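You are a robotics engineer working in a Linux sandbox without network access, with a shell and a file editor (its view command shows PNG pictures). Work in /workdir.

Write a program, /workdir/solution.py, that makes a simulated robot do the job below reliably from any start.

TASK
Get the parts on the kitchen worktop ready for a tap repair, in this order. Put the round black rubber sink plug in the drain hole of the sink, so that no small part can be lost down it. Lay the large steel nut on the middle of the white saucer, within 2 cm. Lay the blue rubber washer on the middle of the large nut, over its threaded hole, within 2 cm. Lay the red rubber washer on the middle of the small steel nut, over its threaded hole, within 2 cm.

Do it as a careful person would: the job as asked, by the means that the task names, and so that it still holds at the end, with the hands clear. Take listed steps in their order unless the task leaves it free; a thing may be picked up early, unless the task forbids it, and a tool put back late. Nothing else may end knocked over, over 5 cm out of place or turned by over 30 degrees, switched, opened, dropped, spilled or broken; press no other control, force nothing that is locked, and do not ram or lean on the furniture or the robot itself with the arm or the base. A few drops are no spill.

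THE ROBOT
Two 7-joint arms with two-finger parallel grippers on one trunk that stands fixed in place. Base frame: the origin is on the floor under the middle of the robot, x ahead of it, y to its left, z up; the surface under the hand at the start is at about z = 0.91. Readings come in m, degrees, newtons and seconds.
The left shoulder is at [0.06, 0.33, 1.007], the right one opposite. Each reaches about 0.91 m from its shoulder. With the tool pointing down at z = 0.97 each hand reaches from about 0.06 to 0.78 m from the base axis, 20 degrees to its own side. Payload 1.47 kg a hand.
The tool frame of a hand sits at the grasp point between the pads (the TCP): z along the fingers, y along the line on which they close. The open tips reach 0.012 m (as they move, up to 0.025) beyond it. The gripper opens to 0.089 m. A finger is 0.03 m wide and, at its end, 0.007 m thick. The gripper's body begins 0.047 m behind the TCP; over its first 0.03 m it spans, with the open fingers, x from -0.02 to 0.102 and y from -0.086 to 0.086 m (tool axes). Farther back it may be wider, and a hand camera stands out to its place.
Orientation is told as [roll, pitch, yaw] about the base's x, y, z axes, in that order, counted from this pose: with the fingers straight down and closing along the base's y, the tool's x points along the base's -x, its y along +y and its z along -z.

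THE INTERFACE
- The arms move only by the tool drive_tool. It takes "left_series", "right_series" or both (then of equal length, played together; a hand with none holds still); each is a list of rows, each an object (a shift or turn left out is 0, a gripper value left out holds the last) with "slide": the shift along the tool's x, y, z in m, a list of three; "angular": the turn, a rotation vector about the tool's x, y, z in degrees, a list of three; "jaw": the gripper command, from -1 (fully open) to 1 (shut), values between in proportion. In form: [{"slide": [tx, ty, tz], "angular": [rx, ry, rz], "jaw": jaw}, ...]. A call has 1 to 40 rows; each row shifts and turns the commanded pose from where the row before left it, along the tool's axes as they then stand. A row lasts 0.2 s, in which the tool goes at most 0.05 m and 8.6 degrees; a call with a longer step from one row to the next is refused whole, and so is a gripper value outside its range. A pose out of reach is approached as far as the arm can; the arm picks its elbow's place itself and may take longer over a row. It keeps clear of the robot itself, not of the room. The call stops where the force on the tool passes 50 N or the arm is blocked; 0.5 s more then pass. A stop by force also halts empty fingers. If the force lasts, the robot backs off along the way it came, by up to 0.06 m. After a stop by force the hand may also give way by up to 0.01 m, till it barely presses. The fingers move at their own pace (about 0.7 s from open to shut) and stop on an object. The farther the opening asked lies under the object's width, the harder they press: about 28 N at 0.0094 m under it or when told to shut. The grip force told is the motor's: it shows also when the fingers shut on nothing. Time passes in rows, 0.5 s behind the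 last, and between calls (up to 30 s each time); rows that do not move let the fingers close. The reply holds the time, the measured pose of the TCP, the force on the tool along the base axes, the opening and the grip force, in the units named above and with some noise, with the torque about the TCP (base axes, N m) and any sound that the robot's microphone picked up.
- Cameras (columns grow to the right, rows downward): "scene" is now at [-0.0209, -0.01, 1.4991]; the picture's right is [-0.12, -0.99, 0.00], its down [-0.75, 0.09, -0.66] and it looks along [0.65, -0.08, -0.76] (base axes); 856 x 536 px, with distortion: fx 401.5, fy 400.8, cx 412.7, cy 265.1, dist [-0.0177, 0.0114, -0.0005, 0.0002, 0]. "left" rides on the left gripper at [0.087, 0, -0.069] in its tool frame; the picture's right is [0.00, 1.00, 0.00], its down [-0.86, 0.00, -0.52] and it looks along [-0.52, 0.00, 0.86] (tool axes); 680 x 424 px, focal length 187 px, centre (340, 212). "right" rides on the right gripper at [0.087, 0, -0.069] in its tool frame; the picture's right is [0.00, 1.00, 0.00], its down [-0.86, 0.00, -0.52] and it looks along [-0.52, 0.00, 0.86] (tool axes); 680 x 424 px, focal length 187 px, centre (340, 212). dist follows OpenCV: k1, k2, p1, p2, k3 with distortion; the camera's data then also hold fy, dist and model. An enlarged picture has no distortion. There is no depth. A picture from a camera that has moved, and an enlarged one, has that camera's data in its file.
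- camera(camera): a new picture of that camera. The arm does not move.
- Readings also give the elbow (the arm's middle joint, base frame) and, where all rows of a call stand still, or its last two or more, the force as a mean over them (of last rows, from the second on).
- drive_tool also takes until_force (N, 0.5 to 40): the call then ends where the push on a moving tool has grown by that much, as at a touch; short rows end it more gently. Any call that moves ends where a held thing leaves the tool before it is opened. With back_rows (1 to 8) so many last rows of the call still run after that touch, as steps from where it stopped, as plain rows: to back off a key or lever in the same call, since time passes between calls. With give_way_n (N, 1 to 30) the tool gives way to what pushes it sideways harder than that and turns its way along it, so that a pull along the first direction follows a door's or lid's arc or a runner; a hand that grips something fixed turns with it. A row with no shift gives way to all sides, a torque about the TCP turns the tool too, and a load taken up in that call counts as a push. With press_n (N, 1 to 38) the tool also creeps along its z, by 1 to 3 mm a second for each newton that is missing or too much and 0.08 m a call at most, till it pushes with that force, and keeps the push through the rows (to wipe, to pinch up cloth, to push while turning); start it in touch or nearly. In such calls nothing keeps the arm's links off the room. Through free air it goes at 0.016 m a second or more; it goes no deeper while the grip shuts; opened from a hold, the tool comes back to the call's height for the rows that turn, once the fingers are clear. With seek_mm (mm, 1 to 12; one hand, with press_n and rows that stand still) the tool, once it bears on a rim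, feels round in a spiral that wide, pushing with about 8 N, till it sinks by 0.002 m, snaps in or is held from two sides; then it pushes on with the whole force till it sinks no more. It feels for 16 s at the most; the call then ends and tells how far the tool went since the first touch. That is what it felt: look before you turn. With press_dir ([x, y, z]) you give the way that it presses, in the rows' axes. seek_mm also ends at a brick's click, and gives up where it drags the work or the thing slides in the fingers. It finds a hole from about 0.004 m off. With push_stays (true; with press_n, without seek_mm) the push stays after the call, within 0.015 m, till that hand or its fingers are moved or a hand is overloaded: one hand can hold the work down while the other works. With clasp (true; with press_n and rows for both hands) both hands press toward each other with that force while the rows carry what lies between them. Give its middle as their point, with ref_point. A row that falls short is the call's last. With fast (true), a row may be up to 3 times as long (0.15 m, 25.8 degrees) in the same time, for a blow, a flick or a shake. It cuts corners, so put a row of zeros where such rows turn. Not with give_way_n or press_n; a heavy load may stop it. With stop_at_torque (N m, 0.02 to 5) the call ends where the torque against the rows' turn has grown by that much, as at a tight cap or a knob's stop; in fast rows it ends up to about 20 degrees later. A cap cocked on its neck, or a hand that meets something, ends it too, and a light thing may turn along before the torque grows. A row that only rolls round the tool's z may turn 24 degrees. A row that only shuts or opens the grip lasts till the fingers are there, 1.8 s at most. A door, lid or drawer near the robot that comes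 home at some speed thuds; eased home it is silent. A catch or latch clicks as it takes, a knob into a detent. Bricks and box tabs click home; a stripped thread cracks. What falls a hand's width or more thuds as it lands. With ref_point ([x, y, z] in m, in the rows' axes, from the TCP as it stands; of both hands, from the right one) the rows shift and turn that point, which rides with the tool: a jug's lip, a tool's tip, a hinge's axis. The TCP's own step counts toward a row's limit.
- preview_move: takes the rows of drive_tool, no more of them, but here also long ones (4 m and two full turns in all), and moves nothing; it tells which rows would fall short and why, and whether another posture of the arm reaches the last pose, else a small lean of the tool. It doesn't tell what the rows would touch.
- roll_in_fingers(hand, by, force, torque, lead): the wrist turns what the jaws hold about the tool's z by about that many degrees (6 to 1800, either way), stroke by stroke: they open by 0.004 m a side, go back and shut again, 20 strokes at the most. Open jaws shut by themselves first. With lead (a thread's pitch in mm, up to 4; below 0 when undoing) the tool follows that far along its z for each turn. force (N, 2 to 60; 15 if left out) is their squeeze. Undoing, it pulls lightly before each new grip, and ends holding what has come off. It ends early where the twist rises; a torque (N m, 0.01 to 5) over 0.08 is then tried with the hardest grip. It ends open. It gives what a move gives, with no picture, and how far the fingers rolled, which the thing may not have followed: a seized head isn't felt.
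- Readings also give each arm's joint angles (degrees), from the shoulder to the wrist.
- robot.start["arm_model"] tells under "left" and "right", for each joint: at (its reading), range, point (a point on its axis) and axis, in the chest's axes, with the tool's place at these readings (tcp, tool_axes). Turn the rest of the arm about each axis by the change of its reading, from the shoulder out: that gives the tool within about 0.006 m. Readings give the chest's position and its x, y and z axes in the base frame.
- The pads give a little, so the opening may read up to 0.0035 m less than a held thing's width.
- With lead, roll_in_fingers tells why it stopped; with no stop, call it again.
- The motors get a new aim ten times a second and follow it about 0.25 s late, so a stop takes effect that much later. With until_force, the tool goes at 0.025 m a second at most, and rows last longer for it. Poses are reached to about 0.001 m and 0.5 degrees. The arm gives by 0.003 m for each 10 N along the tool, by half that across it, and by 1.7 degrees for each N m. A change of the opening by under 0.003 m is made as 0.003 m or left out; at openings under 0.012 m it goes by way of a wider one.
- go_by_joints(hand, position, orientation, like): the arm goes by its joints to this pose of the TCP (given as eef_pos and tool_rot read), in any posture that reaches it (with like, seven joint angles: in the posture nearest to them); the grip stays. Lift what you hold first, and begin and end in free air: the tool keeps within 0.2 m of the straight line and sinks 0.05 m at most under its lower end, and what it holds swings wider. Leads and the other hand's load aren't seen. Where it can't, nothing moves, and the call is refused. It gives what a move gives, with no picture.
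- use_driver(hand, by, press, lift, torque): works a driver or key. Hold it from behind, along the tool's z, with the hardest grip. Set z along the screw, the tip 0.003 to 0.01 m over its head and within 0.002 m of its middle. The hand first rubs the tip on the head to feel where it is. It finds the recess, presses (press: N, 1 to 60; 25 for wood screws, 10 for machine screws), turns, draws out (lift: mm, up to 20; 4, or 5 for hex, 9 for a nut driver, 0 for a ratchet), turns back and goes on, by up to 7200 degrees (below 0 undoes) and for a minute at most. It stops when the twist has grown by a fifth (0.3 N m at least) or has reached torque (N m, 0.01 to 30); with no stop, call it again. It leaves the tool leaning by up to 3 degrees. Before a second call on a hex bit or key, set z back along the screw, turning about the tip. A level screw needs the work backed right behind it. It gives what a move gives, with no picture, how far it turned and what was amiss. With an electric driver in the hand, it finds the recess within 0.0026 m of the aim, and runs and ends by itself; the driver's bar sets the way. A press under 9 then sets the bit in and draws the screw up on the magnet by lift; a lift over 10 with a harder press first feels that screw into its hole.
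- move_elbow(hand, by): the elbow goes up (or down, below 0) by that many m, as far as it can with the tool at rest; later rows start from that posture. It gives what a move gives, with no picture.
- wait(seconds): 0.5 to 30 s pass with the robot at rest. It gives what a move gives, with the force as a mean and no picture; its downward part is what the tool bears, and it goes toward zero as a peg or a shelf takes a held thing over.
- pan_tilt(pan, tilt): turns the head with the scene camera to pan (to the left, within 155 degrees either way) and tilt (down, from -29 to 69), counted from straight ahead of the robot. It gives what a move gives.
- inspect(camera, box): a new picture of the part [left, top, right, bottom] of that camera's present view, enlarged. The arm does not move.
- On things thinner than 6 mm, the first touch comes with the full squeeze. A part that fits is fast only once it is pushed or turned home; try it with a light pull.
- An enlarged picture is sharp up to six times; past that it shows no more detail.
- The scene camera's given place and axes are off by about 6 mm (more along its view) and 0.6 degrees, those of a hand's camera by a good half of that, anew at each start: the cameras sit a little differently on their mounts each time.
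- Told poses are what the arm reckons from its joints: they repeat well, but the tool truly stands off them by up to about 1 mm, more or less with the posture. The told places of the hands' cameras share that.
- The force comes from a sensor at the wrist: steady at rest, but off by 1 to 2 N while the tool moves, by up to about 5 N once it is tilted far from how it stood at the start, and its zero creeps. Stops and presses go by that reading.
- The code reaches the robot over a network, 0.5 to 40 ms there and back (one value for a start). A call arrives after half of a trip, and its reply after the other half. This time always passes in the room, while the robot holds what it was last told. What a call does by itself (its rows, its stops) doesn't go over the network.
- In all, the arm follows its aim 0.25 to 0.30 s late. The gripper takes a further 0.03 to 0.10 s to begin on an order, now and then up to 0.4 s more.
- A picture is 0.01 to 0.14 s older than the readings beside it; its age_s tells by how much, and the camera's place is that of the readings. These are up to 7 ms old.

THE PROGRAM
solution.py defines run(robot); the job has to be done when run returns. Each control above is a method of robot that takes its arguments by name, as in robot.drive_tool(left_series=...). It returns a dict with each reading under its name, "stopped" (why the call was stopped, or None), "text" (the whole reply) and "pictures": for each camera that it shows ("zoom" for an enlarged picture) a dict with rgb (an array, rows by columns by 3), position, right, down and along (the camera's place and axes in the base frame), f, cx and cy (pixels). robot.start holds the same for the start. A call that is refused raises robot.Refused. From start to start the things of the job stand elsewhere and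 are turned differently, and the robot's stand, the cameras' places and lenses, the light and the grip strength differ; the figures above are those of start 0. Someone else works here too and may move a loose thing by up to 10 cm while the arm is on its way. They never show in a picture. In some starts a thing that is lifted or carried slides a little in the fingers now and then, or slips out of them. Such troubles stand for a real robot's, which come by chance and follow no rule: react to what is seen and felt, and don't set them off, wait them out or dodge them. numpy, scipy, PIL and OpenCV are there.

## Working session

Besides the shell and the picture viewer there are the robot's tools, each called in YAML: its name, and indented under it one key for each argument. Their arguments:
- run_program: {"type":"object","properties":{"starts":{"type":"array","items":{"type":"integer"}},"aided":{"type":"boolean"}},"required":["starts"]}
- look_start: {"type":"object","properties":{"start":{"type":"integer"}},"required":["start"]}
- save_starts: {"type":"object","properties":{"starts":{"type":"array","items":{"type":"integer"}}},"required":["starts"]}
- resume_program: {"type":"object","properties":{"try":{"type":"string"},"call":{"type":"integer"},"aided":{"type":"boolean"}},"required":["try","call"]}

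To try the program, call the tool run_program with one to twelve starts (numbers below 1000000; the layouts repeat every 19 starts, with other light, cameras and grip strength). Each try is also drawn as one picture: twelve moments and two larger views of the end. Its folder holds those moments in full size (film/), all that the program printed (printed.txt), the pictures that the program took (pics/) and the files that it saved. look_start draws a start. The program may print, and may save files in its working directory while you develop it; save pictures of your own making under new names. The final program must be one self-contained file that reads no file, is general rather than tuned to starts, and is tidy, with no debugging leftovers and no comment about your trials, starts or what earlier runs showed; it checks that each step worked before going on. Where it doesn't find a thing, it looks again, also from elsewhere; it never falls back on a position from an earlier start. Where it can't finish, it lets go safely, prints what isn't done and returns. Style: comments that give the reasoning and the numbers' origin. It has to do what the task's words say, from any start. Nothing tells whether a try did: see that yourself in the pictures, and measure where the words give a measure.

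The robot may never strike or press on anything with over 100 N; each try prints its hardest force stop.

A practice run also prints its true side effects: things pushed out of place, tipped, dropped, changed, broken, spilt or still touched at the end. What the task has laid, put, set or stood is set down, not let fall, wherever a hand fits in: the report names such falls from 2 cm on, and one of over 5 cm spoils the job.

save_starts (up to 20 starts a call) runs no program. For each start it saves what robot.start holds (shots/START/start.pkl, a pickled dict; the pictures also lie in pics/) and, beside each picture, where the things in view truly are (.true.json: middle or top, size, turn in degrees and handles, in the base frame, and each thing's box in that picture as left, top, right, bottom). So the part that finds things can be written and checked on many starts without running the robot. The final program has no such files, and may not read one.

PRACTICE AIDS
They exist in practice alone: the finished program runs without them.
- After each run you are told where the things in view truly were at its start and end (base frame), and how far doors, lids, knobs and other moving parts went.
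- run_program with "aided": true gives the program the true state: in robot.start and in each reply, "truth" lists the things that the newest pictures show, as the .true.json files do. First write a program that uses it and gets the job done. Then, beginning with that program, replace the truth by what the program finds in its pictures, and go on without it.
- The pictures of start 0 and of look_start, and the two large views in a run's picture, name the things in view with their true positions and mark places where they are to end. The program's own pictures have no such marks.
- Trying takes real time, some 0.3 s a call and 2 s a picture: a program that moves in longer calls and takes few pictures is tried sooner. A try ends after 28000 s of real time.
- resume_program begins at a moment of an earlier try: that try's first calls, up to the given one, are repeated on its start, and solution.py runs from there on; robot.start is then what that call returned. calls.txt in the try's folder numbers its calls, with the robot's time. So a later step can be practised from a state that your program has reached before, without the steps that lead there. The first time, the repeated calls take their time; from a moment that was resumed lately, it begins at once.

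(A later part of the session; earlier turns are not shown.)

```bash
cd /workdir && cat src/50_vision.py
```

```text
# --------------------------------------------------------------------------------------------------
# Seeing. Steel mirrors its surroundings and the worktop glares, so brightness says little. Things
# are found by their outlines instead: by how well the edges in a picture run along them.
# --------------------------------------------------------------------------------------------------

COLOURS = {             # the rubber's own ratios are about 2; a camera's colour cast stays under 1.2
    "red": lambda r, g, b: r > 1.5 * np.maximum(g, b),
    "blue": lambda r, g, b: b > 1.5 * r,
    "green": lambda r, g, b: g > 1.3 * np.maximum(r, b),
    "black": lambda r, g, b: np.max([r, g, b], 0) < 110,
    "white": lambda r, g, b: np.min([r, g, b], 0) > 100,
    "steel": lambda r, g, b: (r < 1.5 * g) & (b < 1.5 * r),
}
FINGER_EDGES = np.array([                       # in the tool's axes, from the middle of the pad's end
    [(0.015, 0.0025, 0), (0.015, 0.0065, 0)], [(0.015, 0.007, -0.001), (0.015, 0.007, -0.016)],     # blade
    [(0.014, 0, -0.001), (-0.014, 0, -0.001)], [(-0.014, 0, -0.001), (-0.014, 0, -0.036)],          # pad
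    [(0.01, 0.0085, -0.012), (0.01, 0.0125, -0.012)], [(0.01, 0.013, -0.013), (0.01, 0.013, -0.03)],  # rib
])


def project(picture, points):
    """Columns and rows at which a picture shows points; far outside it for those behind the camera."""
    offset = points - np.array(picture["position"])
    depth = np.maximum(offset @ picture["along"], 1e-6)
    x, y = (np.clip(offset @ picture[axis] / depth, -9, 9) for axis in ("right", "down"))
    k1, k2, p1, p2, k3 = picture.get("dist", np.zeros(5))
    r2 = np.minimum(x * x + y * y, 2)
    radial = 1 + r2 * (k1 + r2 * (k2 + r2 * k3))
    x, y = (x * radial + 2 * p1 * x * y + p2 * (r2 + 2 * x * x),
            y * radial + 2 * p2 * x * y + p1 * (r2 + 2 * y * y))
    return picture["cx"] + picture["f"] * x, picture["cy"] + picture.get("fy", picture["f"]) * y


def edge_field(image, seen=True):
    """Edges as complex numbers: twice the angle of the colour gradient, so that light on dark
    equals dark on light, and a length that nears 1 where the gradient stands out of the grain."""
    image = cv2.GaussianBlur(np.sqrt(image.astype(np.float32) + 4), (0, 0), 0.8)
    gradient = cv2.Sobel(image, -1, 1, 0) + 1j * cv2.Sobel(image, -1, 0, 1)
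    energy = (np.abs(gradient) ** 2).sum(2)
    seen = np.broadcast_to(seen, energy.shape)
    grain = 6 * np.median(energy[seen]) if seen.any() else 0
    # Weighing against the strongest edge close by keeps the ridge of a strong edge narrow.
    return seen * (gradient ** 2).sum(2) / (0.8 * energy + 0.2 * cv2.dilate(energy, np.ones((5, 5))) + grain + 0.1)


def camera_error(picture, position, axes, opening):
    """How far a hand's camera sits from its told place, in the tool's axes, and how well that fits.

    The fingers are in every picture at a known place, so the camera is shifted till their edges
    lie on the edges seen. What its tilt adds is nearly the same for a thing just past the fingers.
    """
    lines = FINGER_EDGES + (0, opening / 2, tip_length(opening))
    starts, ends = np.vstack([lines, lines * (1, -1, 1)]).swapaxes(0, 1)
    points = position + np.linspace(starts, ends, 11)[1:-1] @ axes.T
    u, v = project(picture, points)
    across = -np.exp(2j * np.arctan2(v[-1] - v[0], u[-1] - u[0]))
    sharp = edge_field(picture["rgb"])
    error = np.zeros(3)
    for step, count, blur in ((0.0007, 12, 2), (0.00015, 8, 0)):
        steps = np.arange(-count, count + 1) * step
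        errors = error + np.stack(np.meshgrid(steps, steps, steps), -1).reshape(-1, 3)
        u, v = project(picture, points - (errors @ axes.T)[:, None, None])
        edges = ndimage.map_coordinates(ndimage.gaussian_filter(sharp, blur), (v, u), order=1)
        fits = (edges / across).real.mean((1, 2))
        error = errors[fits.argmax()]
    return error, fits.max()


class Plan:
    """A picture laid flat on a square in the room: rows run along the x of its axes, columns along y."""

    def __init__(self, picture, middle, reach, cell, axes=np.eye(3)):
        self.cell, self.count = cell, int(np.ceil(reach / cell))
        steps = np.arange(-self.count, self.count + 1) * cell
        points = middle + np.stack(np.meshgrid(steps, steps, indexing="ij"), -1) @ axes.T[:2]
        u, v = project(picture, points)
        image = picture["rgb"]
        pixels = cell * picture["f"] / np.linalg.norm(middle - picture["position"])
        if pixels > 1.3:
            image = cv2.GaussianBlur(image, (0, 0), 0.4 * pixels)
        self.image = cv2.remap(image.astype(np.float32), u.astype(np.float32), v.astype(np.float32),
                               cv2.INTER_LINEAR, borderMode=cv2.BORDER_REPLICATE)
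        self.seen = (u > 3) & (u < image.shape[1] - 4) & (v > 3) & (v < image.shape[0] - 4)
        self.edges = edge_field(self.image, self.seen)

    def fit(self, corners):
        """For every cell, the share of a polygon (corners in x, y), put there, that edges bear out."""
        sides = np.roll(corners, -1, 0) - corners
        lengths = np.linalg.norm(sides, axis=1)
        count = int(2 * lengths.max() / self.cell) + 1
        half = int(np.abs(corners).max() / self.cell) + 2
        cells = half + (corners + (np.arange(count)[:, None, None] + 0.5) / count * sides) / self.cell
        across = -np.exp(2j * np.arctan2(*sides.T)) * lengths / lengths.sum() / count
        stencil, low = np.zeros((2 * half + 1, 2 * half + 1), complex), np.floor(cells).astype(int)
        for near in np.ndindex(2, 2):
            np.add.at(stencil, tuple((low + near).T), (across * np.abs(1 - (cells - low) - near).prod(2)).T)
        return sum(cv2.filter2D(part(self.edges).astype(np.float32), -1, part(stencil),
                                borderType=cv2.BORDER_CONSTANT) for part in (np.real, np.imag))

    def peaks(self, scores, reach):
        """Yield the cells of the best scores within reach of the middle, and their exact offsets from it."""
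        offsets = np.abs(np.arange(-self.count, self.count + 1)) * self.cell
        rest = np.where(np.maximum.outer(offsets, offsets) <= reach, scores, -np.inf)
        while rest.max() > -np.inf:
            row, column = np.unravel_index(rest.argmax(), rest.shape)
            around = scores[row - 1:row + 2, column - 1:column + 2]
            fraction = np.array(ndimage.center_of_mass(np.maximum(around - around.mean(), 1e-9))) - 1
            yield (row, column), np.append((fraction + (row, column) - self.count) * self.cell, 0)
            rest[max(row - 6, 0):row + 7, max(column - 6, 0):column + 7] = -np.inf


def polygon(distance, sides=0, turn=0.0):
    """Corners round the origin, with the sides at this distance; without sides, a circle."""
    sides = sides or 40
    angles = turn + (np.arange(sides) + 0.5) * 2 * np.pi / sides
    return distance / np.cos(np.pi / sides) * np.column_stack([np.cos(angles), np.sin(angles)])


def matches(picture, kind, guess, reach, cell, turns, sizes):
    """Yield the places round a guess where a picture has the outlines of a thing, the best fit first."""
    cell = max(cell, 0.7 * np.linalg.norm(guess.foot - picture["position"]) / picture["f"])
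    distances, heights = np.transpose(kind.outlines)
    axes, side = guess.axes, reach + 1.2 * kind.radius + 4 * cell
    plans = [Plan(picture, guess.foot + height * axes[:, 2], side, cell, axes) for height in heights]
    shapes = [(turn, size) for turn in (turns if kind.sides else [0]) for size in sizes]
    # A long outline is less often matched by chance than a short one, so it weighs more.
    fits = np.array([np.average([plan.fit(polygon(size * distance, kind.sides, turn))
                                 for plan, distance in zip(plans, distances)], 0, np.sqrt(distances))
                     for turn, size in shapes])
    for (row, column), offset in plans[0].peaks(fits.max(0), reach):
        best = fits[:, row, column].argmax()
        yield Sighting(guess.foot + axes @ offset, *shapes[best], fits[best, row, column], guess.lean)


def colour_share(picture, kind, sighting):
    """How much of the ring just inside the outer outline has the colour of the thing."""
    distance, height = kind.outlines[0]
    ring = np.insert(polygon(0.75 * distance), 2, height, axis=1) @ sighting.axes.T
    u, v = project(picture, sighting.foot + ring)
    image = np.moveaxis(cv2.blur(picture["rgb"], (2, 2)), 2, 0)
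    colours = (ndimage.map_coordinates(channel, (v, u), float, order=0, mode="nearest") for channel in image)
    return COLOURS[kind.colour](*colours).mean()


def leans_round(kind, lean, step, count):
    """A grid of leans round this one, as far as the thing can have them."""
    steps = step * np.arange(-count, count + 1)
    leans = lean + np.array([(x, y, 0) for x in steps for y in steps])
    tilts = np.linalg.norm(leans, axis=1) / DEG
    return leans[(tilts >= kind.leans[0]) & (tilts <= kind.leans[1])]


def spot(picture, kind, around, reach, settle=lambda guess: guess, doubt=None, leeway=0.04):
    """The sighting of a thing within reach of a point and about level with it, or None.

    settle moves a guess to the height at which it would rest. If the thing may lean, doubt tells
    how unlikely a lean is, since a ring looks alike at two of them. The thing may look larger or
    smaller by the leeway, as its distance is not exactly known.
    """
    def sizes(step):
        return 1 + step * np.arange(-int(leeway / step), int(leeway / step) + 1)

    def worth(sighting):
        return sighting.fit - (doubt(sighting) if doubt else 0)

    def best_lean(guess, step, count, reach, turns):
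        return max((next(matches(picture, kind, settle(replace(guess, lean=lean)), reach, rough, turns, [1]))
                    for lean in leans_round(kind, guess.lean, step, count)), key=worth)

    rough, all_turns, near_turns = kind.radius / 16, np.arange(0, 60, 10) * DEG, np.arange(-6, 7, 3) * DEG
    guesses = islice(matches(picture, kind, Sighting(around), reach, rough, all_turns, sizes(0.05)), 10)
    guesses = [guess for guess in guesses if guess.fit > kind.least_fit / (3 if doubt else 2)
               and colour_share(picture, kind, guess) > 0.2]
    sightings = []
    for guess in guesses[:3]:
        if doubt:
            guess = best_lean(guess, 15 * DEG, 3, 0.6 * kind.radius, all_turns)
            guess = best_lean(guess, 5 * DEG, 2, 0.3 * kind.radius, guess.turn + near_turns[::2])
        sighting = next(matches(picture, kind, settle(guess), kind.radius / 7, kind.radius / 40,
                                guess.turn + near_turns, sizes(0.013)))
        if worth(sighting) > kind.least_fit and colour_share(picture, kind, sighting) > 0.5:
            sightings.append(sighting)
    return max(sightings, key=worth, default=None)


def spot_sink(pictures, around, reach):
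    """By what factor the best place for the drain fits better than the next, and its x and y."""
    plan, *others = (Plan(picture, np.append(around, SHEET_Z), reach + 0.8, 0.006) for picture in pictures)
    plan.edges += sum(other.edges for other in others)
    sides = [side for x0, x1, y0, y1 in (WORKTOP, SHEET, BASIN) for side in
             np.array([(x0, y0), (x1, y0), (x1, y1), (x0, y1)])[[(0, 1), (1, 2), (2, 3), (3, 0)], :]]
    # With the root, a glimpse of every side counts for more than a full view of a few.
    fits = sum(np.sqrt(np.maximum(plan.fit(side), 0)) for side in sides)
    (best, offset), (second, _) = islice(plan.peaks(fits, reach), 2)
    return fits[best] / fits[second], tuple(around + offset[:2])
```

```bash
cd /workdir && cat src/60_job.py
```

```text
# --------------------------------------------------------------------------------------------------
# The job
# --------------------------------------------------------------------------------------------------

SINK_RANGE = np.array([0.55, 0.3]), 0.9         # middle and reach of where a sink could be worked at
PATCHES = (                                     # of the counter, from the drain; the likeliest first
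    (-0.13, -0.65), (-0.13, -0.92), (0.07, -0.37), (0.2, -0.25), (0.14, -0.68),
    (0.2, -0.44), (-0.15, -0.35), (0.0, 0.0), (-0.13, -1.15),
)
PATCH_REACH = 0.17
FREE_SPOTS = [(x, y) for x in (-0.14, -0.06) for y in (-0.26, -0.34, -0.42, -0.58, -0.66, -0.74, -0.82)]
ATTEMPTS = 10                                   # for one step
ASKEW = 12 * DEG                                # a level thing is seen to lean by up to 7 degrees
TURNED_OVER = -40 * DEG                         # tilted back any further, the camera meets the worktop
PLUG_PUSH = 12                                  # N, with which the plug is pressed on to the drain

Hold = namedtuple("Hold", "hand kind tilt foot")    # the foot is in the tool's axes


class Job:
    def __init__(self, robot):
        self.robot = robot
        self.readings = dict(robot.start)
        self.scene = robot.start["pictures"]["scene"]       # the head's present view
        self.kitchen = Kitchen()
        self.hands = left, right = [Hand(robot, self.readings, name, self.kitchen) for name in HANDS]
        left.other, right.other = right, left
        self.known = {}         # kind: its latest sighting
        self.lost = {}          # kind: where it was last, if it has been moved and is not yet laid
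        self.mistaken = []      # (kind, foot) that a close look did not bear out
        self.missed = []        # (foot, heading) where a grasp, or the look before it, failed
        self.done = []          # the steps
        self.held = None        # a Hold while something is in the fingers

    # Taking pictures ------------------------------------------------------------------------------

    def enlarge(self, camera, view, point, reach):
        """An enlarged picture of what lies within reach of the point in the camera's present view."""
        rows, columns = view["rgb"].shape[:2]
        u, v = project(view, point + reach * np.array([(1, 0, 0), (-1, 0, 0), (0, 1, 0), (0, -1, 0)]))
        share = np.clip(max(np.ptp(u) / columns, np.ptp(v) / rows), 1 / 6, 1)
        left = np.clip((u.min() + u.max() - share * columns) / 2, 0, (1 - share) * columns)
        top = np.clip((v.min() + v.max() - share * rows) / 2, 0, (1 - share) * rows)
        box = [int(edge) for edge in (left, top, left + share * columns, top + share * rows)]
        return self.robot.inspect(camera=camera, box=box)["pictures"]["zoom"]

    def hand_view(self, hand, point, reach):
        x, y, z = hand.axes.T
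        cos, sin = np.cos(CAMERA_SQUINT), np.sin(CAMERA_SQUINT)
        view = {**self.robot.start["pictures"][hand.name], "position": hand.eye,
                "right": y, "down": -cos * x - sin * z, "along": cos * z - sin * x}
        picture = self.enlarge(hand.name, view, point, reach)
        return {**picture, "position": picture["position"] + hand.axes @ hand.camera_error}

    def calibrate(self, hand):
        """Place a hand's camera by its empty fingers, unless they have been seen against a bright ground."""
        if hand.camera_fit < 0.6:
            picture = self.hand_view(hand, hand.position + 0.015 * hand.axes[:, 2], 0.035)
            error, fit = camera_error(picture, hand.position, hand.axes, hand.opening)
            if fit > hand.camera_fit:
                hand.camera_error, hand.camera_fit = hand.camera_error + error, fit

    def turn_head(self, point):
        x, y, z = point - self.robot.start["pictures"]["scene"]["position"]
        self.robot.pan_tilt(pan=float(np.arctan2(y, x) / DEG),
                            tilt=float(min(np.arctan2(-z, np.hypot(x, y)) / DEG, 69)))
        self.scene = self.robot.camera(camera="scene")["pictures"]["scene"]
        return self.scene

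    def head_view(self, point, reach):
        """An enlarged picture from the head, which turns only if the point is far off its axis."""
        offset = point - self.scene["position"]
        if offset @ self.scene["along"] < np.cos(20 * DEG) * np.linalg.norm(offset):
            self.turn_head(point)
        return self.enlarge("scene", self.scene, point, reach)

    def go_and_see(self, point, swing=0):
        """Take a hand to where its camera has the point in sight, swung round it from straight behind."""
        poses = np.array([[*point, heading * DEG, tilt * DEG, 0] for heading in range(0, 360, 20)
                          for tilt in (0, 20, 40, 55)] * 2)
        axes = tool_axes(poses)
        # The line of sight passes 20 degrees above the fingers, through the free half of the picture.
        sight = axes @ (-np.sin(10 * DEG), 0, np.cos(10 * DEG))
        eyes = point - np.repeat((0.3, 0.22), len(poses) // 2)[:, None] * sight
        poses[:, :3] = eyes - axes @ CAMERA_IN_TOOL
        merits = []
        for hand in self.hands:
            x, y, _ = point - hand.arm.shoulder
            liking = (0.05 * self.kitchen.share_in_sight(eyes, point) - 0.005 * poses[:, 4]
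                      + 0.008 * np.cos(poses[:, 3] - np.arctan2(y, x) - swing * DEG)
                      - 0.03 * np.hypot(x, y) - 0.012 * hand.parked)
            merits.append(merit(hand.planner(alone=True).rate(poses[:, None]), liking))
        hand, merits = max(zip(self.hands, merits), key=lambda pair: pair[1].max())
        hand.other.park()
        hand.travel(poses[:, None], merits)
        return hand

    def views(self, places, reach):
        """Pictures of these places: first those that need no arm to move, then from several sides."""
        for place in places:
            for hand in self.hands:
                if not hand.parked and np.linalg.norm(hand.position - place) < 0.2:
                    yield self.hand_view(hand, place, reach), place
            yield self.head_view(place, reach), place
        for swing in (0, 70, -70):
            for place in places:
                with suppress(Setback):
                    yield self.hand_view(self.go_and_see(place, swing), place, reach), place
            self.mistaken.clear()

    # Keeping track of the things ------------------------------------------------------------------

    def on_surface(self, xy):
        return np.array([*xy[:2], self.kitchen.surface(xy)])

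    def ground(self, kind, points):
        """Height of what is under these points; a thing that is carried may get on to the saucer or a nut."""
        height = self.kitchen.surface(points)
        for other, sighting in self.known.items():
            if kind.grasp and other.top and other is not kind:
                distance = np.linalg.norm(points[..., :2] - sighting.foot[:2], axis=-1)
                height = np.maximum(height, sighting.foot[2] + np.interp(distance, *other.top, right=-1))
        return height

    def settle(self, kind, eye, guess):
        """The guess, moved along the line of sight till it comes to rest; if askew, on its lowest edge."""
        ray = guess.foot - eye
        heights = np.arange(BASIN_Z, min(eye[2], WORKTOP_Z + 0.04), 0.0005)[::-1]
        feet = guess.foot + np.outer(heights - guess.foot[2], ray / ray[2])
        edge = kind.radius * guess.axes @ np.cross(guess.lean, UP) / (guess.tilt + 1e-9)
        rest = self.ground(kind, feet + edge) - edge[2]
        if guess.tilt < ASKEW:
            rest = np.maximum(rest, self.ground(kind, feet))
        return replace(guess, foot=feet[np.argmax(heights < rest + 0.0003)])

    def doubt(self, kind, sighting):
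        """A thing comes to rest as low as it can; a lean that would hold it higher is unlikely."""
        leans = np.vstack([sighting.lean, leans_round(kind, np.zeros(3), 10 * DEG, 5)])
        underside = np.vstack([polygon(share * kind.radius, 16) for share in (0.4, 0.65, 0.9)])
        offsets = underside @ Rotation.from_rotvec(leans).as_matrix().swapaxes(1, 2)[:, :2]
        heights = (self.ground(kind, sighting.foot + offsets) - offsets[..., 2]).max(1)
        return 0.22 * (heights[0] - heights.min()) / kind.radius

    def sight(self, picture, kind, around, reach):
        """Look for a resting thing in a picture. One that has been handled may lie askew."""
        askew = kind is TIPPED_PLUG or kind.grasp and kind in self.lost
        return spot(picture, kind, around, reach, partial(self.settle, kind, picture["position"]),
                    partial(self.doubt, kind) if askew else None)

    def scan(self, picture, around, reach, kinds):
        """Note those of these things that a picture shows, but no part of the robot that looks like one."""
        body = np.vstack([hand.balls() for hand in self.hands])
        eye = np.array(picture["position"])
        for kind in kinds:
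            sighting = self.sight(picture, kind, around, reach)
            if sighting is None or any(other is kind and np.linalg.norm(foot - sighting.foot) < 0.02
                                       for other, foot in self.mistaken):
                continue
            start = eye + 0.04 * (sighting.foot - eye) / np.linalg.norm(sighting.foot - eye)
            if (from_line(body[:, :3], start, sighting.foot) > body[:, 3]).all():
                self.known[kind] = sighting

    def lying_about(self):
        """The loose things that are neither held nor laid where they belong."""
        laid = [step.kind for step in self.done]
        return [kind for kind in LOOSE if kind not in laid and not (self.held and self.held.kind is kind)]

    def find(self, kind):
        """The thing's sighting; if there is none, it is searched for, first round where it was last."""
            places = [self.on_surface(self.kitchen.origin[:2] + patch) for patch in PATCHES]
            if kind in self.lost:
                last = self.on_surface(self.lost[kind])
                places = [last] + sorted(places, key=lambda place: np.linalg.norm(place - last))
            elif kind is PLUG:
                places.sort(key=lambda place: place[2] != SHEET_Z)
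            for picture, place in self.views(places, PATCH_REACH):
                self.scan(picture, place, PATCH_REACH, [k for k in self.lying_about() if k not in self.known])
                if kind in self.known:
                    break
                if kind is PLUG and kind in self.lost:
                    self.scan(picture, place, PATCH_REACH, [TIPPED_PLUG])
                    if TIPPED_PLUG in self.known:
                        raise Setback("the sink plug lies on its back")
            else:
                raise NotFound(f"the {kind.name} was not found")
        return self.known[kind]

    def forget(self, kind, place):
        """Note that a thing is somewhere round this place, which undoes the step that laid it."""
        self.known.pop(kind, None)
        self.lost[kind] = place
        self.done = [step for step in self.done if step.kind is not kind]

    def look_closely(self, hand, kind):
        """Renew the sightings of a thing under the hand and of its neighbours, and return its own."""
        around = self.known[kind].foot
        picture = self.hand_view(hand, around, max(0.05, kind.radius + 0.02))
        sighting = (self.sight(picture, kind, around, 0.03)
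                    or self.sight(self.hand_view(hand, around, 0.2), kind, around, 0.13))
        if sighting is None:
            self.mistaken.append((kind, around))
            self.forget(kind, around)
            raise Setback(f"the {kind.name} is not where it was seen")
        self.known[kind] = sighting
        self.scan(picture, self.on_surface(around), 0.06, [k for k in self.lying_about() if k is not kind])
        return sighting

    def look_at_held(self):
        """See where the thing is in the fingers, as it may have slid; its size tells its distance."""
        hand, kind, _, foot = self.held
        around = hand.position + hand.axes @ foot
        picture = self.hand_view(hand, around, kind.radius + 0.015)
        sighting = spot(picture, kind, around, 0.018, leeway=0.11)
        if sighting is not None:
            seen = picture["position"] + (sighting.foot - picture["position"]) / sighting.size
            self.held = self.held._replace(foot=(seen - hand.position) @ hand.axes)

    # Picking up -----------------------------------------------------------------------------------

    def rate(self, planner, kind, place, stances, held=None):
        """Room of approaches to a place, with the furniture and with the things that lie beside it."""
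        options = approaches(kind, place, stances, held)
        neighbours = [(other, sighting) for other, sighting in self.known.items() if other is not kind
                      and sighting.foot[2] + other.height > place.foot[2] - 0.002
                      and np.linalg.norm(sighting.foot[:2] - place.foot[:2]) > other.radius]
        beside = finger_room(options[:, -1], kind.grasp.opening, neighbours)
        # Brushing past a loose thing is bad, but no reason to give up.
        return np.minimum(planner.rate(options), np.maximum(beside, LEAST_ROOM + 0.001 * np.exp(beside)))

    def held_up(self, kind, stances):
        """By what share of a thing's height the sink's sheet, the saucer or a nut may hold the tips up."""
        tips = fingertips(approaches(kind, self.known[kind], stances)[:, -1], kind.grasp)
        ground = self.ground(kind, tips + np.insert(polygon(0.004, 6), 2, 0, axis=1)[:, None, None]).max(0)
        return np.maximum(ground - tips[..., 2] + kind.grasp.gap, 0).max(1) / kind.height

    @staticmethod
    def ease(hand, foot, stances):
        """Liking for headings that keep the wrist unwound, and for few turns of it."""
        x, y, _ = foot - hand.arm.shoulder
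        return 0.002 * np.cos(stances[:, 0] - np.arctan2(y, x)) + 0.001 * np.cos(stances[:, 0] - hand.pose[3])

    def grasps(self, hand, kind, seat):
        """Stances in which a hand might take a thing, and their merits."""
        grasp, thing = kind.grasp, self.known[kind]
        planner = hand.planner(grasp.opening, alone=True)
        at_seat = self.rate(planner, kind, seat, all_stances(HEADINGS, grasp.tilts))
        at_seat = at_seat.reshape(len(grasp.tilts), -1).max(1)

        def judge(stances):
            room = self.rate(planner, kind, thing, stances)
            later = np.interp(stances[:, 1] / DEG, grasp.tilts, at_seat)
            # A grasp that does not fit at the seat costs a stop on the way and a second grasp.
            cost = np.where(later >= 1.5 * LEAST_ROOM, 0.4 * (AMPLE_ROOM - later), 0.012)
            cost += np.abs(stances[:, 1:]) @ (grasp.tilt_cost, 0.02, 0.003)
            hover = approaches(kind, thing, stances)[:, 0]
            eyes = hover[:, :3] + tool_axes(hover) @ CAMERA_IN_TOOL
< truncated lines 258-271 >
...ces so far.
        limits = [(grasp.tilts[end] * DEG, grasp.rolls[end] * DEG, share) for end, share in ((0, -0.6), (-1, 0.6))]
        for spread in (1, 0.6, 0.3) if kind is PLUG and room.max() > -0.03 else ():
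            best = stances[np.argsort(room + liking)[-10:]].repeat(20, axis=0)
            more = RANDOM.normal(best, spread * np.array([0.15, 0.1, 0.1, 0.5]))
            more[:, 1:] = np.clip(more[:, 1:], *limits)
            stances = np.vstack([stances, more])
            room, liking = np.hstack([(room, liking), judge(more)])
        return stances, merit(room, liking, TIGHT_ROOM)

    def hover_over(self, kind, seat):
        """Bring open fingers over a thing, till two looks in a row agree; return the hand and its stance."""
        for _ in range(4):
            thing = self.find(kind)
            hand, stances, merits = max(((hand, *self.grasps(hand, kind, seat)) for hand in self.hands),
                                        key=lambda choice: choice[2].max())
            hand.other.park()
            hand.set_opening(kind.grasp.opening)
            try:
                stance = stances[[hand.travel(approaches(kind, thing, stances), merits)]]
            except NoWay:
                # Seen from afar, it may be 0.02 off, and so seem to lie in a tighter place than it does.
                hand.park()
                self.look_closely(self.go_and_see(thing.foot), kind)
                continue
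            least = min(LEAST_ROOM, self.rate(hand.planner(), kind, thing, stance)[0] - 0.001)
            most = self.held_up(kind, stance)[0] + 0.4
            self.calibrate(hand)
            for look in range(3):
                try:
                    before, thing = thing, self.look_closely(hand, kind)
                except Setback:
                    self.missed.append((thing.foot, stance[0, 0]))
                    raise
                stance, shift = squared(kind, thing, stance), np.linalg.norm(thing.foot - before.foot)
                if (shift > 0.025 or self.rate(hand.planner(), kind, thing, stance)[0] < least
                        or self.held_up(kind, stance)[0] > most):
                    break
                if look and shift < 0.003:
                    return hand, stance
                hand.go(approaches(kind, thing, stance)[0, 0])
        raise Setback(f"no hand could be lined up with the {kind.name}")

    def pick(self, kind, seat):
        grasp = kind.grasp
        hand, stance = self.hover_over(kind, seat)
        if self.on_slope(kind):
            self.sweep_in(hand, kind)
            hand, stance = self.hover_over(kind, seat)
        hover, _, near, _ = approaches(kind, self.known[kind], stance)[0]
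        hand.go(near)
        # Beside a washer that lies on a nut the fingertips touch nothing, and stop 0.004 under it.
        hand.feel_down(FEEL + grasp.gap + 0.004)
        if grasp.gap:
            hand.go(shifted(hand.aim, grasp.gap * UP))
        hand.set_opening(grasp.width - grasp.squeeze)
        if hand.holding and abs(hand.opening - grasp.width) < 0.005:
            self.take_up(hand, kind, stance)
        else:
            hand.set_opening(grasp.opening)
        hand.go(near)
        hand.go(hover)
        if not self.held:
            self.missed.append((self.known[kind].foot, stance[0, 0]))
            raise Setback(f"the fingers missed the {kind.name}")

    def on_slope(self, kind):
        """Whether a washer lies snug on the saucer's slope, where the fingertips cannot get at its edge."""
        foot = self.known[kind].foot
        return (kind in (BLUE_WASHER, RED_WASHER) and SAUCER in self.known
                and 0.027 < self.off_middle(kind, SAUCER) < SAUCER.radius and foot[2] < self.ground(kind, foot) + 0.005)

    def sweep_in(self, hand, kind):
        """Push a washer down the slope to the saucer's floor, with a corner of the shut fingers."""
        middle, distance = self.known[SAUCER].foot, self.off_middle(kind, SAUCER)
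        outward = (self.known[kind].foot - middle) * (1, 1, 0) / distance
        (inner, outer), (low, high) = SAUCER.top
        slope = (high - low) / (outer - inner)
        # The corner runs 0.001 over the slope, and the rest of the fingertips is raised off it.
        ends = np.array([[distance + kind.radius + 0.008], [inner + 0.008]])
        corners = middle + ends * outward + (low + 0.001 + slope * (ends - inner)) * UP
        options = []
        for way in (1, -1):
            angles = np.arctan2(way * outward[1], way * outward[0]), way * (np.arctan(slope) + 5 * DEG), 0
            poses = np.column_stack([corners, [angles] * 2])
            poses[:, :3] -= tool_axes(poses) @ (-way * FINGER_WIDTH / 2, 0, tip_length(0))
            options.append([shifted(poses[0], 0.025 * UP), *poses, shifted(poses[1], HOVER * UP)])
        options = np.array(options)
        hand.set_opening(0)
        for pose in options[hand.travel(options, merit(hand.planner().rate(options), 0, TIGHT_ROOM)), 1:]:
            hand.go(pose)
        self.known[kind] = Sighting(corners[1] - kind.radius * outward)
        if LARGE_NUT in self.known and self.off_middle(LARGE_NUT, SAUCER) < inner:      # it may have been pushed
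            self.look_closely(self.go_and_see(middle), LARGE_NUT)

    def take_up(self, hand, kind, stance):
        """Note that the hand holds the thing, which from now on counts as a part of it."""
        tilt, foot = stance[0, 1], foot_in_tool(kind, stance)[0]
        if kind is TIPPED_PLUG:
            tilt, foot = TURNED_OVER, foot - 0.025 * upright(TURNED_OVER)       # the bottom of its rim
        self.held = Hold(hand, kind, tilt, foot)
        self.forget(kind, self.known[kind].foot)
        ring = np.insert(polygon(kind.radius - 0.009, 8), 2, 0.01, axis=1)
        centres = foot + ring @ tool_axes(np.array([0, 0, 0, 0, tilt, 0]))
        hand.load = np.insert(centres, 3, 0.008, axis=1)

    # Laying down ----------------------------------------------------------------------------------

    def fall(self, points):
        """How far a thing that slipped here might fall. The saucer counts as deep, as it is hard to pick from."""
        beyond = np.linalg.norm(points[..., :2] - self.known[SAUCER].foot[:2], axis=-1) if SAUCER in self.known else 1
        return self.kitchen.fall(points) + np.interp(beyond - SAUCER.radius, (0.02, 0.04), (0.15, 0))

    def carry_to(self, seat, aside):
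        """Bring the held thing over a seat; return the stance, or None if this grasp does not fit there."""
        hand, kind, tilt, foot = self.held
        stances = all_stances(np.arange(0, 360, 6), [tilt / DEG])
        options = approaches(kind, seat, stances, foot)
        # Hovering a little short of the seat lets the camera see it past the held thing.
        options[:, 0, :2] -= aside * np.column_stack([np.cos(stances[:, 0]), np.sin(stances[:, 0])])
        planner = hand.planner(kind.grasp.opening, alone=True)
        room = np.minimum(self.rate(planner, kind, seat, stances, foot), planner.rate(options[:, :1]))
        try:
            return stances[[hand.travel(options, merit(room, self.ease(hand, seat.foot, stances)), self.fall)]]
        except NoWay:
            return None

    def line_up(self, target):
        """Hover by the target, till two looks in a row agree; return the stance as carry_to does."""
        if target is DRAIN:                     # it cannot have moved since the survey
            return self.carry_to(self.seat(target), 0)
        aim = None
        for _ in range(6):
            seat = self.seat(target)
            arriving = aim is None or np.linalg.norm(seat.foot - aim.foot) > 0.012
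            if arriving:
                aim, stance = seat, self.carry_to(seat, 0.022)
                if stance is None:
                    return None
            self.look_closely(self.held.hand, target)
            if not arriving and np.linalg.norm(self.seat(target).foot - seat.foot) < 0.002:
                return stance
        raise Setback(f"the hand could not be lined up with the {target.name}")

    def lower(self, seat, stance, push=0):
        """Set the held thing down on a seat by touch, let go, and rise to where the camera sees it."""
        self.look_at_held()
        hand, kind, _, foot = self.held
        hover, halfway, near, down = approaches(kind, seat, stance, foot)[0]
        hand.go(halfway)
        hand.go(near)
        touched = hand.feel_down(near[2] - down[2] + 0.008)
        if touched and hand.holding:
            if push:
                hand.feel_down(0.008, push)
            hand.set_opening(kind.grasp.opening)
            self.known[kind] = replace(seat, turn=stance[0, 0] + 90 * DEG)
        if not hand.holding:
            self.let_go()
        hand.go(near)
        hand.go(hover)
            raise Setback(f"the {kind.name} did not come to rest where it was lowered")

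    def let_go(self):
        hand, kind, _, _ = self.held
        self.held, hand.load = None, hand.load[:0]
        self.lost[kind] = hand.position

    def set_aside(self, toward):
        """Put the held thing on the free spot nearest to a point, where it is easy to take again."""
        spots = [self.on_surface(self.kitchen.origin[:2] + spot) for spot in FREE_SPOTS]
        for foot in sorted(spots, key=lambda spot: np.linalg.norm(spot - toward)):
            if all(np.linalg.norm(foot - s.foot) > k.radius + 0.05 for k, s in self.known.items()):
                stance = self.carry_to(Sighting(foot), 0)
                if stance is not None:
                    return self.lower(Sighting(foot), stance)
        raise Setback(f"there is no free spot for the {self.held.kind.name}")

    def turn_over(self):
        """Stand the tipped plug on its rim, leaning so far the other way that it comes to lie flat.

        Where the basin is too narrow for a steep grasp, it takes a second go, on the open worktop.
        """
        self.pick(TIPPED_PLUG, self.seat(DRAIN))
        self.set_aside(self.held.hand.position)
        self.forget(PLUG, self.known.pop(TIPPED_PLUG).foot)

    def seat(self, target):
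        return Sighting(self.find(target).foot + np.interp(0, *target.top) * UP)

    def off_middle(self, kind, target):
        return np.linalg.norm(self.known[kind].foot[:2] - self.known[target].foot[:2])

    def lay(self, step):
        """Try one step. It may end with the thing set aside for a better grasp."""
        kind, target, tolerance = step
        if TIPPED_PLUG in self.known:
            return self.turn_over()
        if not self.held:
            self.pick(kind, self.seat(target))
        hand, stance = self.held.hand, self.line_up(target)
        if stance is None:
            return self.set_aside(self.seat(target).foot)
        if target is LARGE_NUT and SAUCER in self.known and self.off_middle(target, SAUCER) > 0.014:
            self.forget(target, self.known[target].foot)
            raise Setback("the large nut has left the middle of the saucer")
        self.lower(self.seat(target), stance, PLUG_PUSH if kind is PLUG else 0)
        if self.look_closely(hand, kind).tilt > ASKEW:
            raise Setback(f"the {kind.name} lies askew on the {target.name}")
        off = self.off_middle(kind, target)
        if off > tolerance:
            raise Setback(f"the {kind.name} lies {off:.3f} m off the middle of the {target.name}")
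        self.done.append(step)
        del self.lost[kind]
        print(f"The {kind.name} is on the {target.name}, {off:.3f} m from its middle.")

    # The course of the work -----------------------------------------------------------------------

    def locate_sink(self):
        """The drain's x and y to about 0.015, from all three cameras; in doubt, the head looks round."""
        pictures = [self.robot.camera(camera=name)["pictures"][name] for name in HANDS]
        guesses = [spot_sink([*pictures, self.scene], *SINK_RANGE)]
        for y in (0.9, 0.3, -0.3):
            if max(guesses)[0] < 1.15:          # a sink in plain sight leads by about 1.3
                view = self.turn_head(np.array([SINK_RANGE[0][0], y, SHEET_Z]))
                guesses.append(spot_sink([*pictures, view], *SINK_RANGE))
        return max(guesses)[1]

    def survey(self):
        """Place the kitchen to about 0.002 by a close look at the drain, as the hands pass near the tap."""
        self.kitchen.origin[:2] = self.locate_sink()
        for hand in sorted(self.hands, key=lambda hand: hand.side * hand.position[1]):
            hand.park()
        guess = self.kitchen.origin + BASIN_Z * UP
        for swing in (0, -60, 60):
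            hand = self.go_and_see(guess, swing)
            hand.set_opening(PLUG.grasp.opening)
            self.calibrate(hand)
            drain = spot(self.hand_view(hand, guess, 0.1), DRAIN, guess, 0.07)
            if drain is not None:
                self.known[DRAIN], self.kitchen.origin[:2] = drain, drain.foot[:2]
                self.kitchen.surveyed = True
                return
        raise NotFound("the drain was not found")

    def put_down(self, keep_for=None):
        """After a setback: note that the held thing fell, or set it down unless its way is clear."""
        if self.held and self.held.hand.holding and not (keep_for and keep_for.kind is self.held.kind
                                                         and keep_for.target in self.known):
            with reported():
                self.set_aside(self.held.hand.position)
        if self.held and not self.held.hand.holding:
            self.let_go()

    def next_step(self):
        return next((step for step in STEPS if step not in self.done), None)

    def work(self):
        attempts = Counter()
        while (step := self.next_step()) and attempts[step] < ATTEMPTS:
            attempts[step] += 1
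            try:
                if not self.kitchen.surveyed:
                    self.survey()
                self.lay(step)
            except Setback as why:
                print(f"Setback: {why}.")
                # A search goes over the whole counter, so one more of them is enough.
                attempts[step] += 3 * isinstance(why, NotFound)
                self.put_down(keep_for=self.next_step())

    def finish(self):
        """Leave nothing in the fingers, take the hands clear, and tell what is left undone."""
        self.put_down()
        if self.held:
            hand = self.held.hand
            with reported():
                hand.feel_down(hand.position[2] - self.kitchen.surface(hand.position))
                hand.set_opening(self.held.kind.grasp.opening)
                hand.go(shifted(hand.aim, HOVER * UP))
        for hand in self.hands:
            with reported():
                hand.park()
        for step in STEPS:
            if step not in self.done:
                print(f"Not done: the {step.kind.name} is not on the {step.target.name}.")


def run(robot):
    job = Job(robot)
    job.work()
    job.finish()
```

```bash
cd /workdir && sed -n 250,275p src/60_job.py && cat dev/t_drop.py dev/t_wash.py dev/build.py dev/cw.py 2>/dev/null; ls dev
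```

```text
        def judge(stances):
            room = self.rate(planner, kind, thing, stances)
            later = np.interp(stances[:, 1] / DEG, grasp.tilts, at_seat)
            # A grasp that does not fit at the seat costs a stop on the way and a second grasp.
            cost = np.where(later >= 1.5 * LEAST_ROOM, 0.4 * (AMPLE_ROOM - later), 0.012)
            cost += np.abs(stances[:, 1:]) @ (grasp.tilt_cost, 0.02, 0.003)
            hover = approaches(kind, thing, stances)[:, 0]
            eyes = hover[:, :3] + tool_axes(hover) @ CAMERA_IN_TOOL
            cost += 0.03 * (1 - self.kitchen.share_in_sight(eyes, thing.foot)) + 0.004 * hand.parked
            # A look from under 50 degrees tells poorly how far off the thing lies.
            steep = (eyes - thing.foot)[:, 2] / np.linalg.norm(eyes - thing.foot, axis=1)
            cost += 0.03 * np.maximum(np.sin(50 * DEG) - steep, 0) + 0.06 * self.held_up(kind, stances)
            for foot, heading in self.missed:
                if np.linalg.norm(foot - thing.foot) < 0.01:
                    cost += 0.01 * np.cos(stances[:, 0] - heading) ** 8
            # The less room there is, the more it alone counts.
            return room, (self.ease(hand, thing.foot, stances) - cost) * np.maximum(room / AMPLE_ROOM, 0.2)

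        stances = squared(kind, thing, all_stances(HEADINGS, grasp.tilts, grasp.rolls, grasp.shares))
        stances = np.unique(stances.round(6), axis=0)
        room, liking = judge(stances)
        # In a tight place the room is in a narrow range, which is sought round the best stances so far.
        limits = [(grasp.tilts[end] * DEG, grasp.rolls[end] * DEG, share) for end, share in ((0, -0.6), (-1, 0.6))]
        for spread in (1, 0.6, 0.3) if kind is PLUG and room.max() > -0.03 else ():
            best = stances[np.argsort(room + liking)[-10:]].repeat(20, axis=0)
            more = RANDOM.normal(best, spread * np.array([0.15, 0.1, 0.1, 0.5]))
# experiment: let things fall on purpose, to practise the recovery
_lower = Job.lower
_DROPS = {PLUG: [], LARGE_NUT: [], BLUE_WASHER: [0.045, 0.02, 0.035, 0.055], RED_WASHER: [0.011, 0.016]}
_SKIP_PLUG = True
def _drop(self, seat, stance, push=0):
    hand, kind, _, foot = self.held
    if not _DROPS.get(kind): return _lower(self, seat, stance, push)
    r, a = _DROPS[kind].pop(0), np.random.default_rng(len(self.robot.log)).uniform(0, 6.28)
    hand.go(shifted(approaches(kind, seat, stance, foot)[0, -1], (r * np.cos(a), r * np.sin(a), 0.04) if np.isscalar(r) else r))
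    hand.set_opening(kind.grasp.opening)
    self.robot.wait(seconds=1)
    t = self.robot.T[_NAMES[kind.name]]
    print('DROP', len(self.robot.log), kind.name, 'r', r, '->', np.round(np.linalg.norm((np.array(t['centre']) - seat.foot)[:2]), 3), 'z', t['centre'][2], 'tilt', t['tilt'])
    if kind is PLUG and t['tilt'] > 30: _DROPS[kind].clear()
    raise Setback('dropped')
Job.lower = _drop
ATTEMPTS = 12
if _SKIP_PLUG: STEPS = STEPS[1:]
_put = Job.put_down
def _pd(self, keep_for=None):
    print('     at call', len(self.robot.log)); _put(self, keep_for)
Job.put_down = _pd
def run(robot):
    job = Job(robot); T = {}
    def truth(n):
        for t in job.readings.get('truth') or []: T[t['name']] = t
        return T[n]
    job.kitchen.origin[:2] = job.locate_sink(); job.kitchen.surveyed = True
    left, h = job.hands; left.park(); h.park()
    rng = np.random.default_rng(1); res = {}
    name, kind = 'trap washer', BLUE_WASHER; W = kind.grasp.width
    home = job.kitchen.origin + (-0.06, -0.66, 0.91)
    def pose(xy, z, head, roll=0): return np.array([xy[0], xy[1], 0.91 + z + tip_length(0.048), head, 0, roll])
    h.set_opening(0.048)
    c = truth(name)['centre']; h.travel(pose(c, 0.04, 0)[None, None], [0]); robot.camera(camera='right')
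    V = _VARIANTS
    for i in range(_N):
        v = list(V)[i % len(V)]; press, stages = V[v]
        t = truth(name); c = np.array(t['centre'])
        if c[2] > 0.9125 or c[2] < 0.9: print('odd', t); break
        if i % len(V) == 0: head, roll, off = rng.uniform(-0.3, 0.3), rng.choice([-1, 1]) * rng.uniform(0.25, 0.55) * DEG, rng.uniform(-0.0007, 0.0007, 2)
        try:
            if np.linalg.norm(c[:2] - h.position[:2]) > 0.004:
                h.go(shifted(h.aim, (0.965 - h.aim[2]) * UP), False); h.go(pose(c[:2] + off, 0.03, head, roll), False)
            h.go(pose(c[:2] + off, 0.005, head, roll), False)
            h.feel_down(0.009, press)
            for w in stages:
                if w == 'feel': h.go(shifted(h.aim, 0.003 * UP), False); h.feel_down(0.008, press)
                else: h.set_opening(W + w)
            F = h.reading('force') @ h.axes; ok = h.holding; w, G = h.opening, h.reading('grip_force')
            if ok:
                h.go(shifted(h.aim, 0.008 * UP), False); t2 = truth(name); ok = t2['centre'][2] > 0.913
                if np.linalg.norm(c[:2] - home[:2]) > 0.03:
                    h.go(pose(c, 0.03, head), False); h.go(pose(home, 0.03, head), False)
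                h.go(pose(h.aim, 0.002, head), False)
        except Setback as e: print('setback', e)
        h.set_opening(0.048); t3 = truth(name)
        res.setdefault(v, []).append(ok)
        print(v, 'roll %.2f' % (roll / DEG), F.round(1), w, G, 'tilt %d' % t2['tilt'] if ok else 'MISS %.3f' % np.linalg.norm(t3['centre'] - c), file=open('wash.txt', 'a'))
    print({v: (int(sum(r)), len(r)) for v, r in res.items()})
    h.go(shifted(h.aim, 0.04 * UP), False)
_VARIANTS = {'A': (2.5, [-0.0036]), 'B': (8, [-0.0036]), 'C': (2.5, [0.005, 'feel', -0.0036]), 'D': (2.5, [-0.0018]), 'E': (8, [0.005, -0.0018])}
_N = 100
import glob,sys
src=''.join(open(f).read() for f in sorted(glob.glob('/workdir/src/*.py')))
open('/workdir/dev/core.py','w').write(src)
if len(sys.argv)>1:
    for h in sys.argv[1:]:
        if h!='final': src+='\n\n'+open(f'/workdir/dev/{h}.py').read()
    open('/workdir/solution.py','w').write(src.rstrip('\n')+'\n')
"cw.py RUN a b: calls with the washer and nut relative to the saucer"
import pickle,sys,glob,numpy as np
from scipy.spatial.transform import Rotation
sys.path.insert(0,'/workdir/dev')
from core import *
np.set_printoptions(suppress=True,linewidth=200)
d=glob.glob(f'/workdir/runs/{sys.argv[1]}*')[0]; P=pickle.load(open(d+'/log.pkl','rb')); L=P['log']; T={}; a,b=int(sys.argv[2]),int(sys.argv[3])
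W,N,S=('trap washer','m sixteen nut','saucer') if len(sys.argv)<5 else ('hose washer','m ten nut','m ten nut'); last=None
for i,(n,ar,r) in enumerate(L[:b+1]):
    for t in r.get('truth') or []: T[t['name']]=t
    if i<a: continue
    if i==a: o=np.array([*T[S]['centre'][:2],.91])
    f=lambda p:(1000*(np.array(p)-o)).round().astype(int)
    st=f"W{f(T[W]['centre'])}{T[W]['tilt']} N{f(T[N]['centre'])}{T[N]['tilt']} S{f(T[S]['centre'])[:2]}"
    h='left' if 'left_series' in ar else 'right'; rows=ar.get(h+'_series',[])
    if n=='drive_tool' and (st!=last or 'jaw' in rows[0] or ar.get('until_force')==2.5):
        A=Rotation.from_euler('xyz',r[h+'_tool_rot'],degrees=True).as_matrix()@TOOL_AT_REST; p=as_poses(np.array(r[h+'_eef_pos']),A)
        print(i,'jaw' if 'jaw' in rows[0] else ar.get('until_force',''),'tip',f(p[:3]+A[:,2]*tip_length(r[h+'_width'])),np.degrees(p[3:]).round().astype(int),'w',r[h+'_width'],'F',np.round(r[h+'_force']).astype(int),'stop'*bool(r['stopped']),st if st!=last else ''); last=st
    if n=='inspect' and 'q' in sys.argv[1:]: pass
60_job_old.txt
aid.py
build.py
cal.pkl
calls.py
caps.py
carve.py
check.py
core.py
cw.py
data.py
e1.py
e2.py
e3.py
e4.py
e5.py
e6.py
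e7.py
ed.py
events.py
extra.json
falsefit.py
g.py
kin.py
lib0.py
log.py
m0.png
m1.png
m2.png
m3.png
m4.png
mock.py
mont.py
moves.pkl
occ.pkl
ortho.py
q.py
replay.py
show.py
showocc.py
sight.py
sink.py
state.py
stress.py
t.png
t_drag.py
t_drop.py
t_probe.py
t_wash.py
tab.py
tab2.py
tile.py
tri.py
v.py
va.py
verb.py
x.py
x2.py
```

```bash
cd /workdir/dev && cat g.py calls.py log.py && python3 calls.py 019_start223 72 84 "trap washer"; python3 calls.py 019_start224 64 76 "trap washer"; cat ../runs/019_start223/printed.txt | head -30; cat ../runs/019_start224/printed.txt | head -30
```

```text
"g.py RUNPREFIX: all washer grasps: roll, force, width"
import pickle,sys,glob,numpy as np
sys.path.insert(0,'/workdir/dev')
from core import *
np.set_printoptions(suppress=True,linewidth=200)
for d in sorted(sum((glob.glob(f'/workdir/runs/{a}*/log.pkl') for a in sys.argv[1:]),[])):
    P=pickle.load(open(d,'rb')); L=P['log']
    for i,(n,ar,r) in enumerate(L):
        h='left' if 'left_series' in ar else 'right'; rows=ar.get(h+'_series',[])
        if n=='drive_tool' and 'jaw' in rows[0] and L[i-1][1].get('until_force')==2.5:
            w=(1-rows[0]['jaw'])/2*.089
            for k in(BLUE_WASHER,RED_WASHER):
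                if abs(w-k.grasp.width+k.grasp.squeeze)<6e-4:
                    b=L[i-1][2]; ax=lambda r:Rotation.from_euler('xyz',r[h+'_tool_rot'],degrees=True).as_matrix()@TOOL_AT_REST; A=ax(r); p=as_poses(np.array(r[h+'_eef_pos']),A); pb=as_poses(np.array(r[h+'_eef_pos']),ax(b))
                    if abs(p[4])>.1 or p[2]>.937: continue
                    c=L[i-2][2]
                    F=(np.array(r[h+'_force'])-c.get(h+'_force',0))@A; M=(np.array(r[h+'_wrist_torque'])-c.get(h+'_wrist_torque',0))@A
                    print(d[14:26],i,k.name[:3],'tilt,roll',np.degrees(pb[4:]).round(2),np.degrees(p[4:]).round(2),'F',F.round(1),'M',M.round(3),'w',r[h+'_width'],'G',r[h+'_grip_force'],'' if r[h+'_width']>w+.0015 else 'MISS')
import pickle,sys,glob,numpy as np
np.set_printoptions(suppress=True,linewidth=200)
d=glob.glob(f'/workdir/runs/{sys.argv[1]}*')[0]
L=pickle.load(open(d+'/log.pkl','rb'))['log']
a,b=(int(sys.argv[2]),int(sys.argv[3])) if len(sys.argv)>2 else (0,len(L))
for i,(n,ar,r) in list(enumerate(L))[a:b+1]:
    h='left' if 'left_series' in ar or ar.get('hand')=='left' else 'right'
    T=[(t['centre'],t['tilt']) for t in r.get('truth') or [] if len(sys.argv)>4 and sys.argv[4] in t['name'] and 'tilt' in t]
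    if n in('drive_tool','move_elbow'):
        rows=ar.get(h+'_series',[])
        print(i,'%.0f'%r['t'],h[0],len(rows),('jaw' if rows and 'jaw' in rows[0] else ar.get('until_force','')),np.round(r[h+'_eef_pos'],4),np.round(r[h+'_tool_rot']),*(['q',np.round(r[h+'_joint angles']).astype(int)] if len(sys.argv)<5 else []),'w',r[h+'_width'],'G',r[h+'_grip_force'],'F',np.round(r[h+'_force'],1),(r['stopped'] or '').split(':')[-1][:45].split(';')[0],*T)
    else: print(i,n,ar.get('camera',''),*T)
import pickle as _pickle, time as _time
class _Logged:
    def __init__(s, robot):
        s._r = robot; s.start = robot.start; s.Refused = robot.Refused; s.log = []; s.T = {}; s.note('start', {}, robot.start)
    def note(s, name, args, reply):
        for t in reply.get('truth') or []: s.T[t['name']] = t
        for p in (reply.get('pictures') or {}).values():
            p['truth'] = {t['name']: t for t in reply.get('truth') or []}; p['call'] = len(s.log)
        s.log.append((name, args, {k: ({c: {a: b for a, b in p.items() if a != 'rgb'} for c, p in v.items()} if k == 'pictures' and v else v) for k, v in reply.items()}))
    def __getattr__(s, name):
        def call(**args):
            reply = getattr(s._r, name)(**args); s.note(name, args, reply); return reply
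        return call
_run = run
QUERIES = []
def run(robot):
    r = _Logged(robot); t = _time.time()
    try: _run(r)
    finally:
        _pickle.dump({'log': r.log, 'queries': QUERIES}, open('log.pkl', 'wb')); print('cpu', round(_time.process_time()), 'wall', round(_time.time() - t))
72 123 r 1 jaw [ 0.5303 -0.3703  0.9833] [   0.   -0. -156.] w 0.0475 G 0.0 F [ 0.1 -0.1 -0.2] 
73 125 r 7  [ 0.3879 -0.2594  0.9749] [   0.    0. -165.] w 0.0475 G 0.1 F [ 0.  -0.1 -0.4] 
74 inspect right
75 inspect right
76 127 r 1 10 [ 0.3815 -0.2594  0.9758] [   0.    0. -165.] w 0.0475 G 0.1 F [-0.2 -0.1 -0.3] 
77 inspect right
78 130 r 4 10 [ 0.3815 -0.2597  0.9425] [   0.    0. -165.] w 0.0475 G 0.0 F [ 0.   0.1 -0.2] 
79 131 r 5 2.5 [ 0.3814 -0.2601  0.9332] [   0.    0. -165.] w 0.0475 G 0.1 F [-0.4  0.   0.5]  the force on the tool changed by as much as 
80 132 r 1 jaw [ 0.3818 -0.2595  0.9348] [   0.    0. -165.] w 0.0304 G 0.6 F [-0.7  1.3  2.8] 
81 133 r 1 jaw [ 0.3815 -0.2596  0.9332] [   0.    0. -165.] w 0.0475 G 0.1 F [-0.4 -0.4  0.3] 
82 134 r 1 10 [ 0.3814 -0.2598  0.9428] [   0.    0. -165.] w 0.0475 G 0.1 F [-0.3  0.2 -0.4] 
83 136 r 4 10 [ 0.3813 -0.2598  0.9754] [   0.    0. -165.] w 0.0475 G 0.2 F [-0.3  0.2 -0.3] 
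84 138 r 6  [ 0.3817 -0.2602  0.9754] [ -0.  -0. 150.] w 0.0475 G 0.1 F [-0.2  0.2 -0.3] 
64 112 r 1 jaw [ 0.4364 -0.241   0.9822] [   0.    0. -156.] w 0.0477 G 0.0 F [ 0.  -0.4  0.5] 
65 114 r 5  [ 0.4043 -0.3372  0.9757] [   0.    0. -135.] w 0.0477 G 0.1 F [ 0.  -0.7  0.5] 
66 inspect right
67 inspect right
68 116 r 2 10 [ 0.4034 -0.3479  0.9756] [   0.    0. -135.] w 0.0477 G 0.1 F [ 0.2 -0.3  0.3] 
69 inspect right
70 118 r 4 10 [ 0.4037 -0.3478  0.9423] [   0.   -0. -135.] w 0.0477 G 0.0 F [-0.1 -0.2  0.4] 
71 120 r 5 2.5 [ 0.4041 -0.3479  0.9332] [   0.   -0. -135.] w 0.0477 G 0.1 F [ 0.  -0.3  0.9]  the force on the tool changed by as much as 
72 121 r 1 jaw [ 0.404  -0.3474  0.9347] [   0.    0. -135.] w 0.0309 G 1.2 F [-1.3  0.9  3.4] 
73 122 r 1 jaw [ 0.4038 -0.3485  0.9331] [   0.    0. -135.] w 0.048 G 0.1 F [ 0.  -0.1  1. ] 
74 123 r 1 10 [ 0.4033 -0.3485  0.9428] [   0.    0. -135.] w 0.048 G 0.1 F [ 0.  -0.2  0.1] 
75 125 r 4 10 [ 0.403  -0.348   0.9749] [   0.    0. -135.] w 0.048 G 0.1 F [ 0.  -0.1 -0.2] 
76 128 r 8  [ 0.4034 -0.3481  0.975 ] [ -0.  -0. 165.] w 0.048 G 0.0 F [ 0.  -0.2  0.2] 
The sink plug is on the drain, 0.001 m from its middle.
The large nut is on the saucer, 0.001 m from its middle.
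Setback: the fingers missed the blue washer.
The blue washer is on the large nut, 0.001 m from its middle.
The red washer is on the small nut, 0.001 m from its middle.
cpu 42 wall 240
The sink plug is on the drain, 0.001 m from its middle.
The large nut is on the saucer, 0.001 m from its middle.
Setback: the fingers missed the blue washer.
Setback: the blue washer is not where it was seen.
The blue washer is on the large nut, 0.001 m from its middle.
The red washer is on the small nut, 0.001 m from its middle.
cpu 49 wall 233
```

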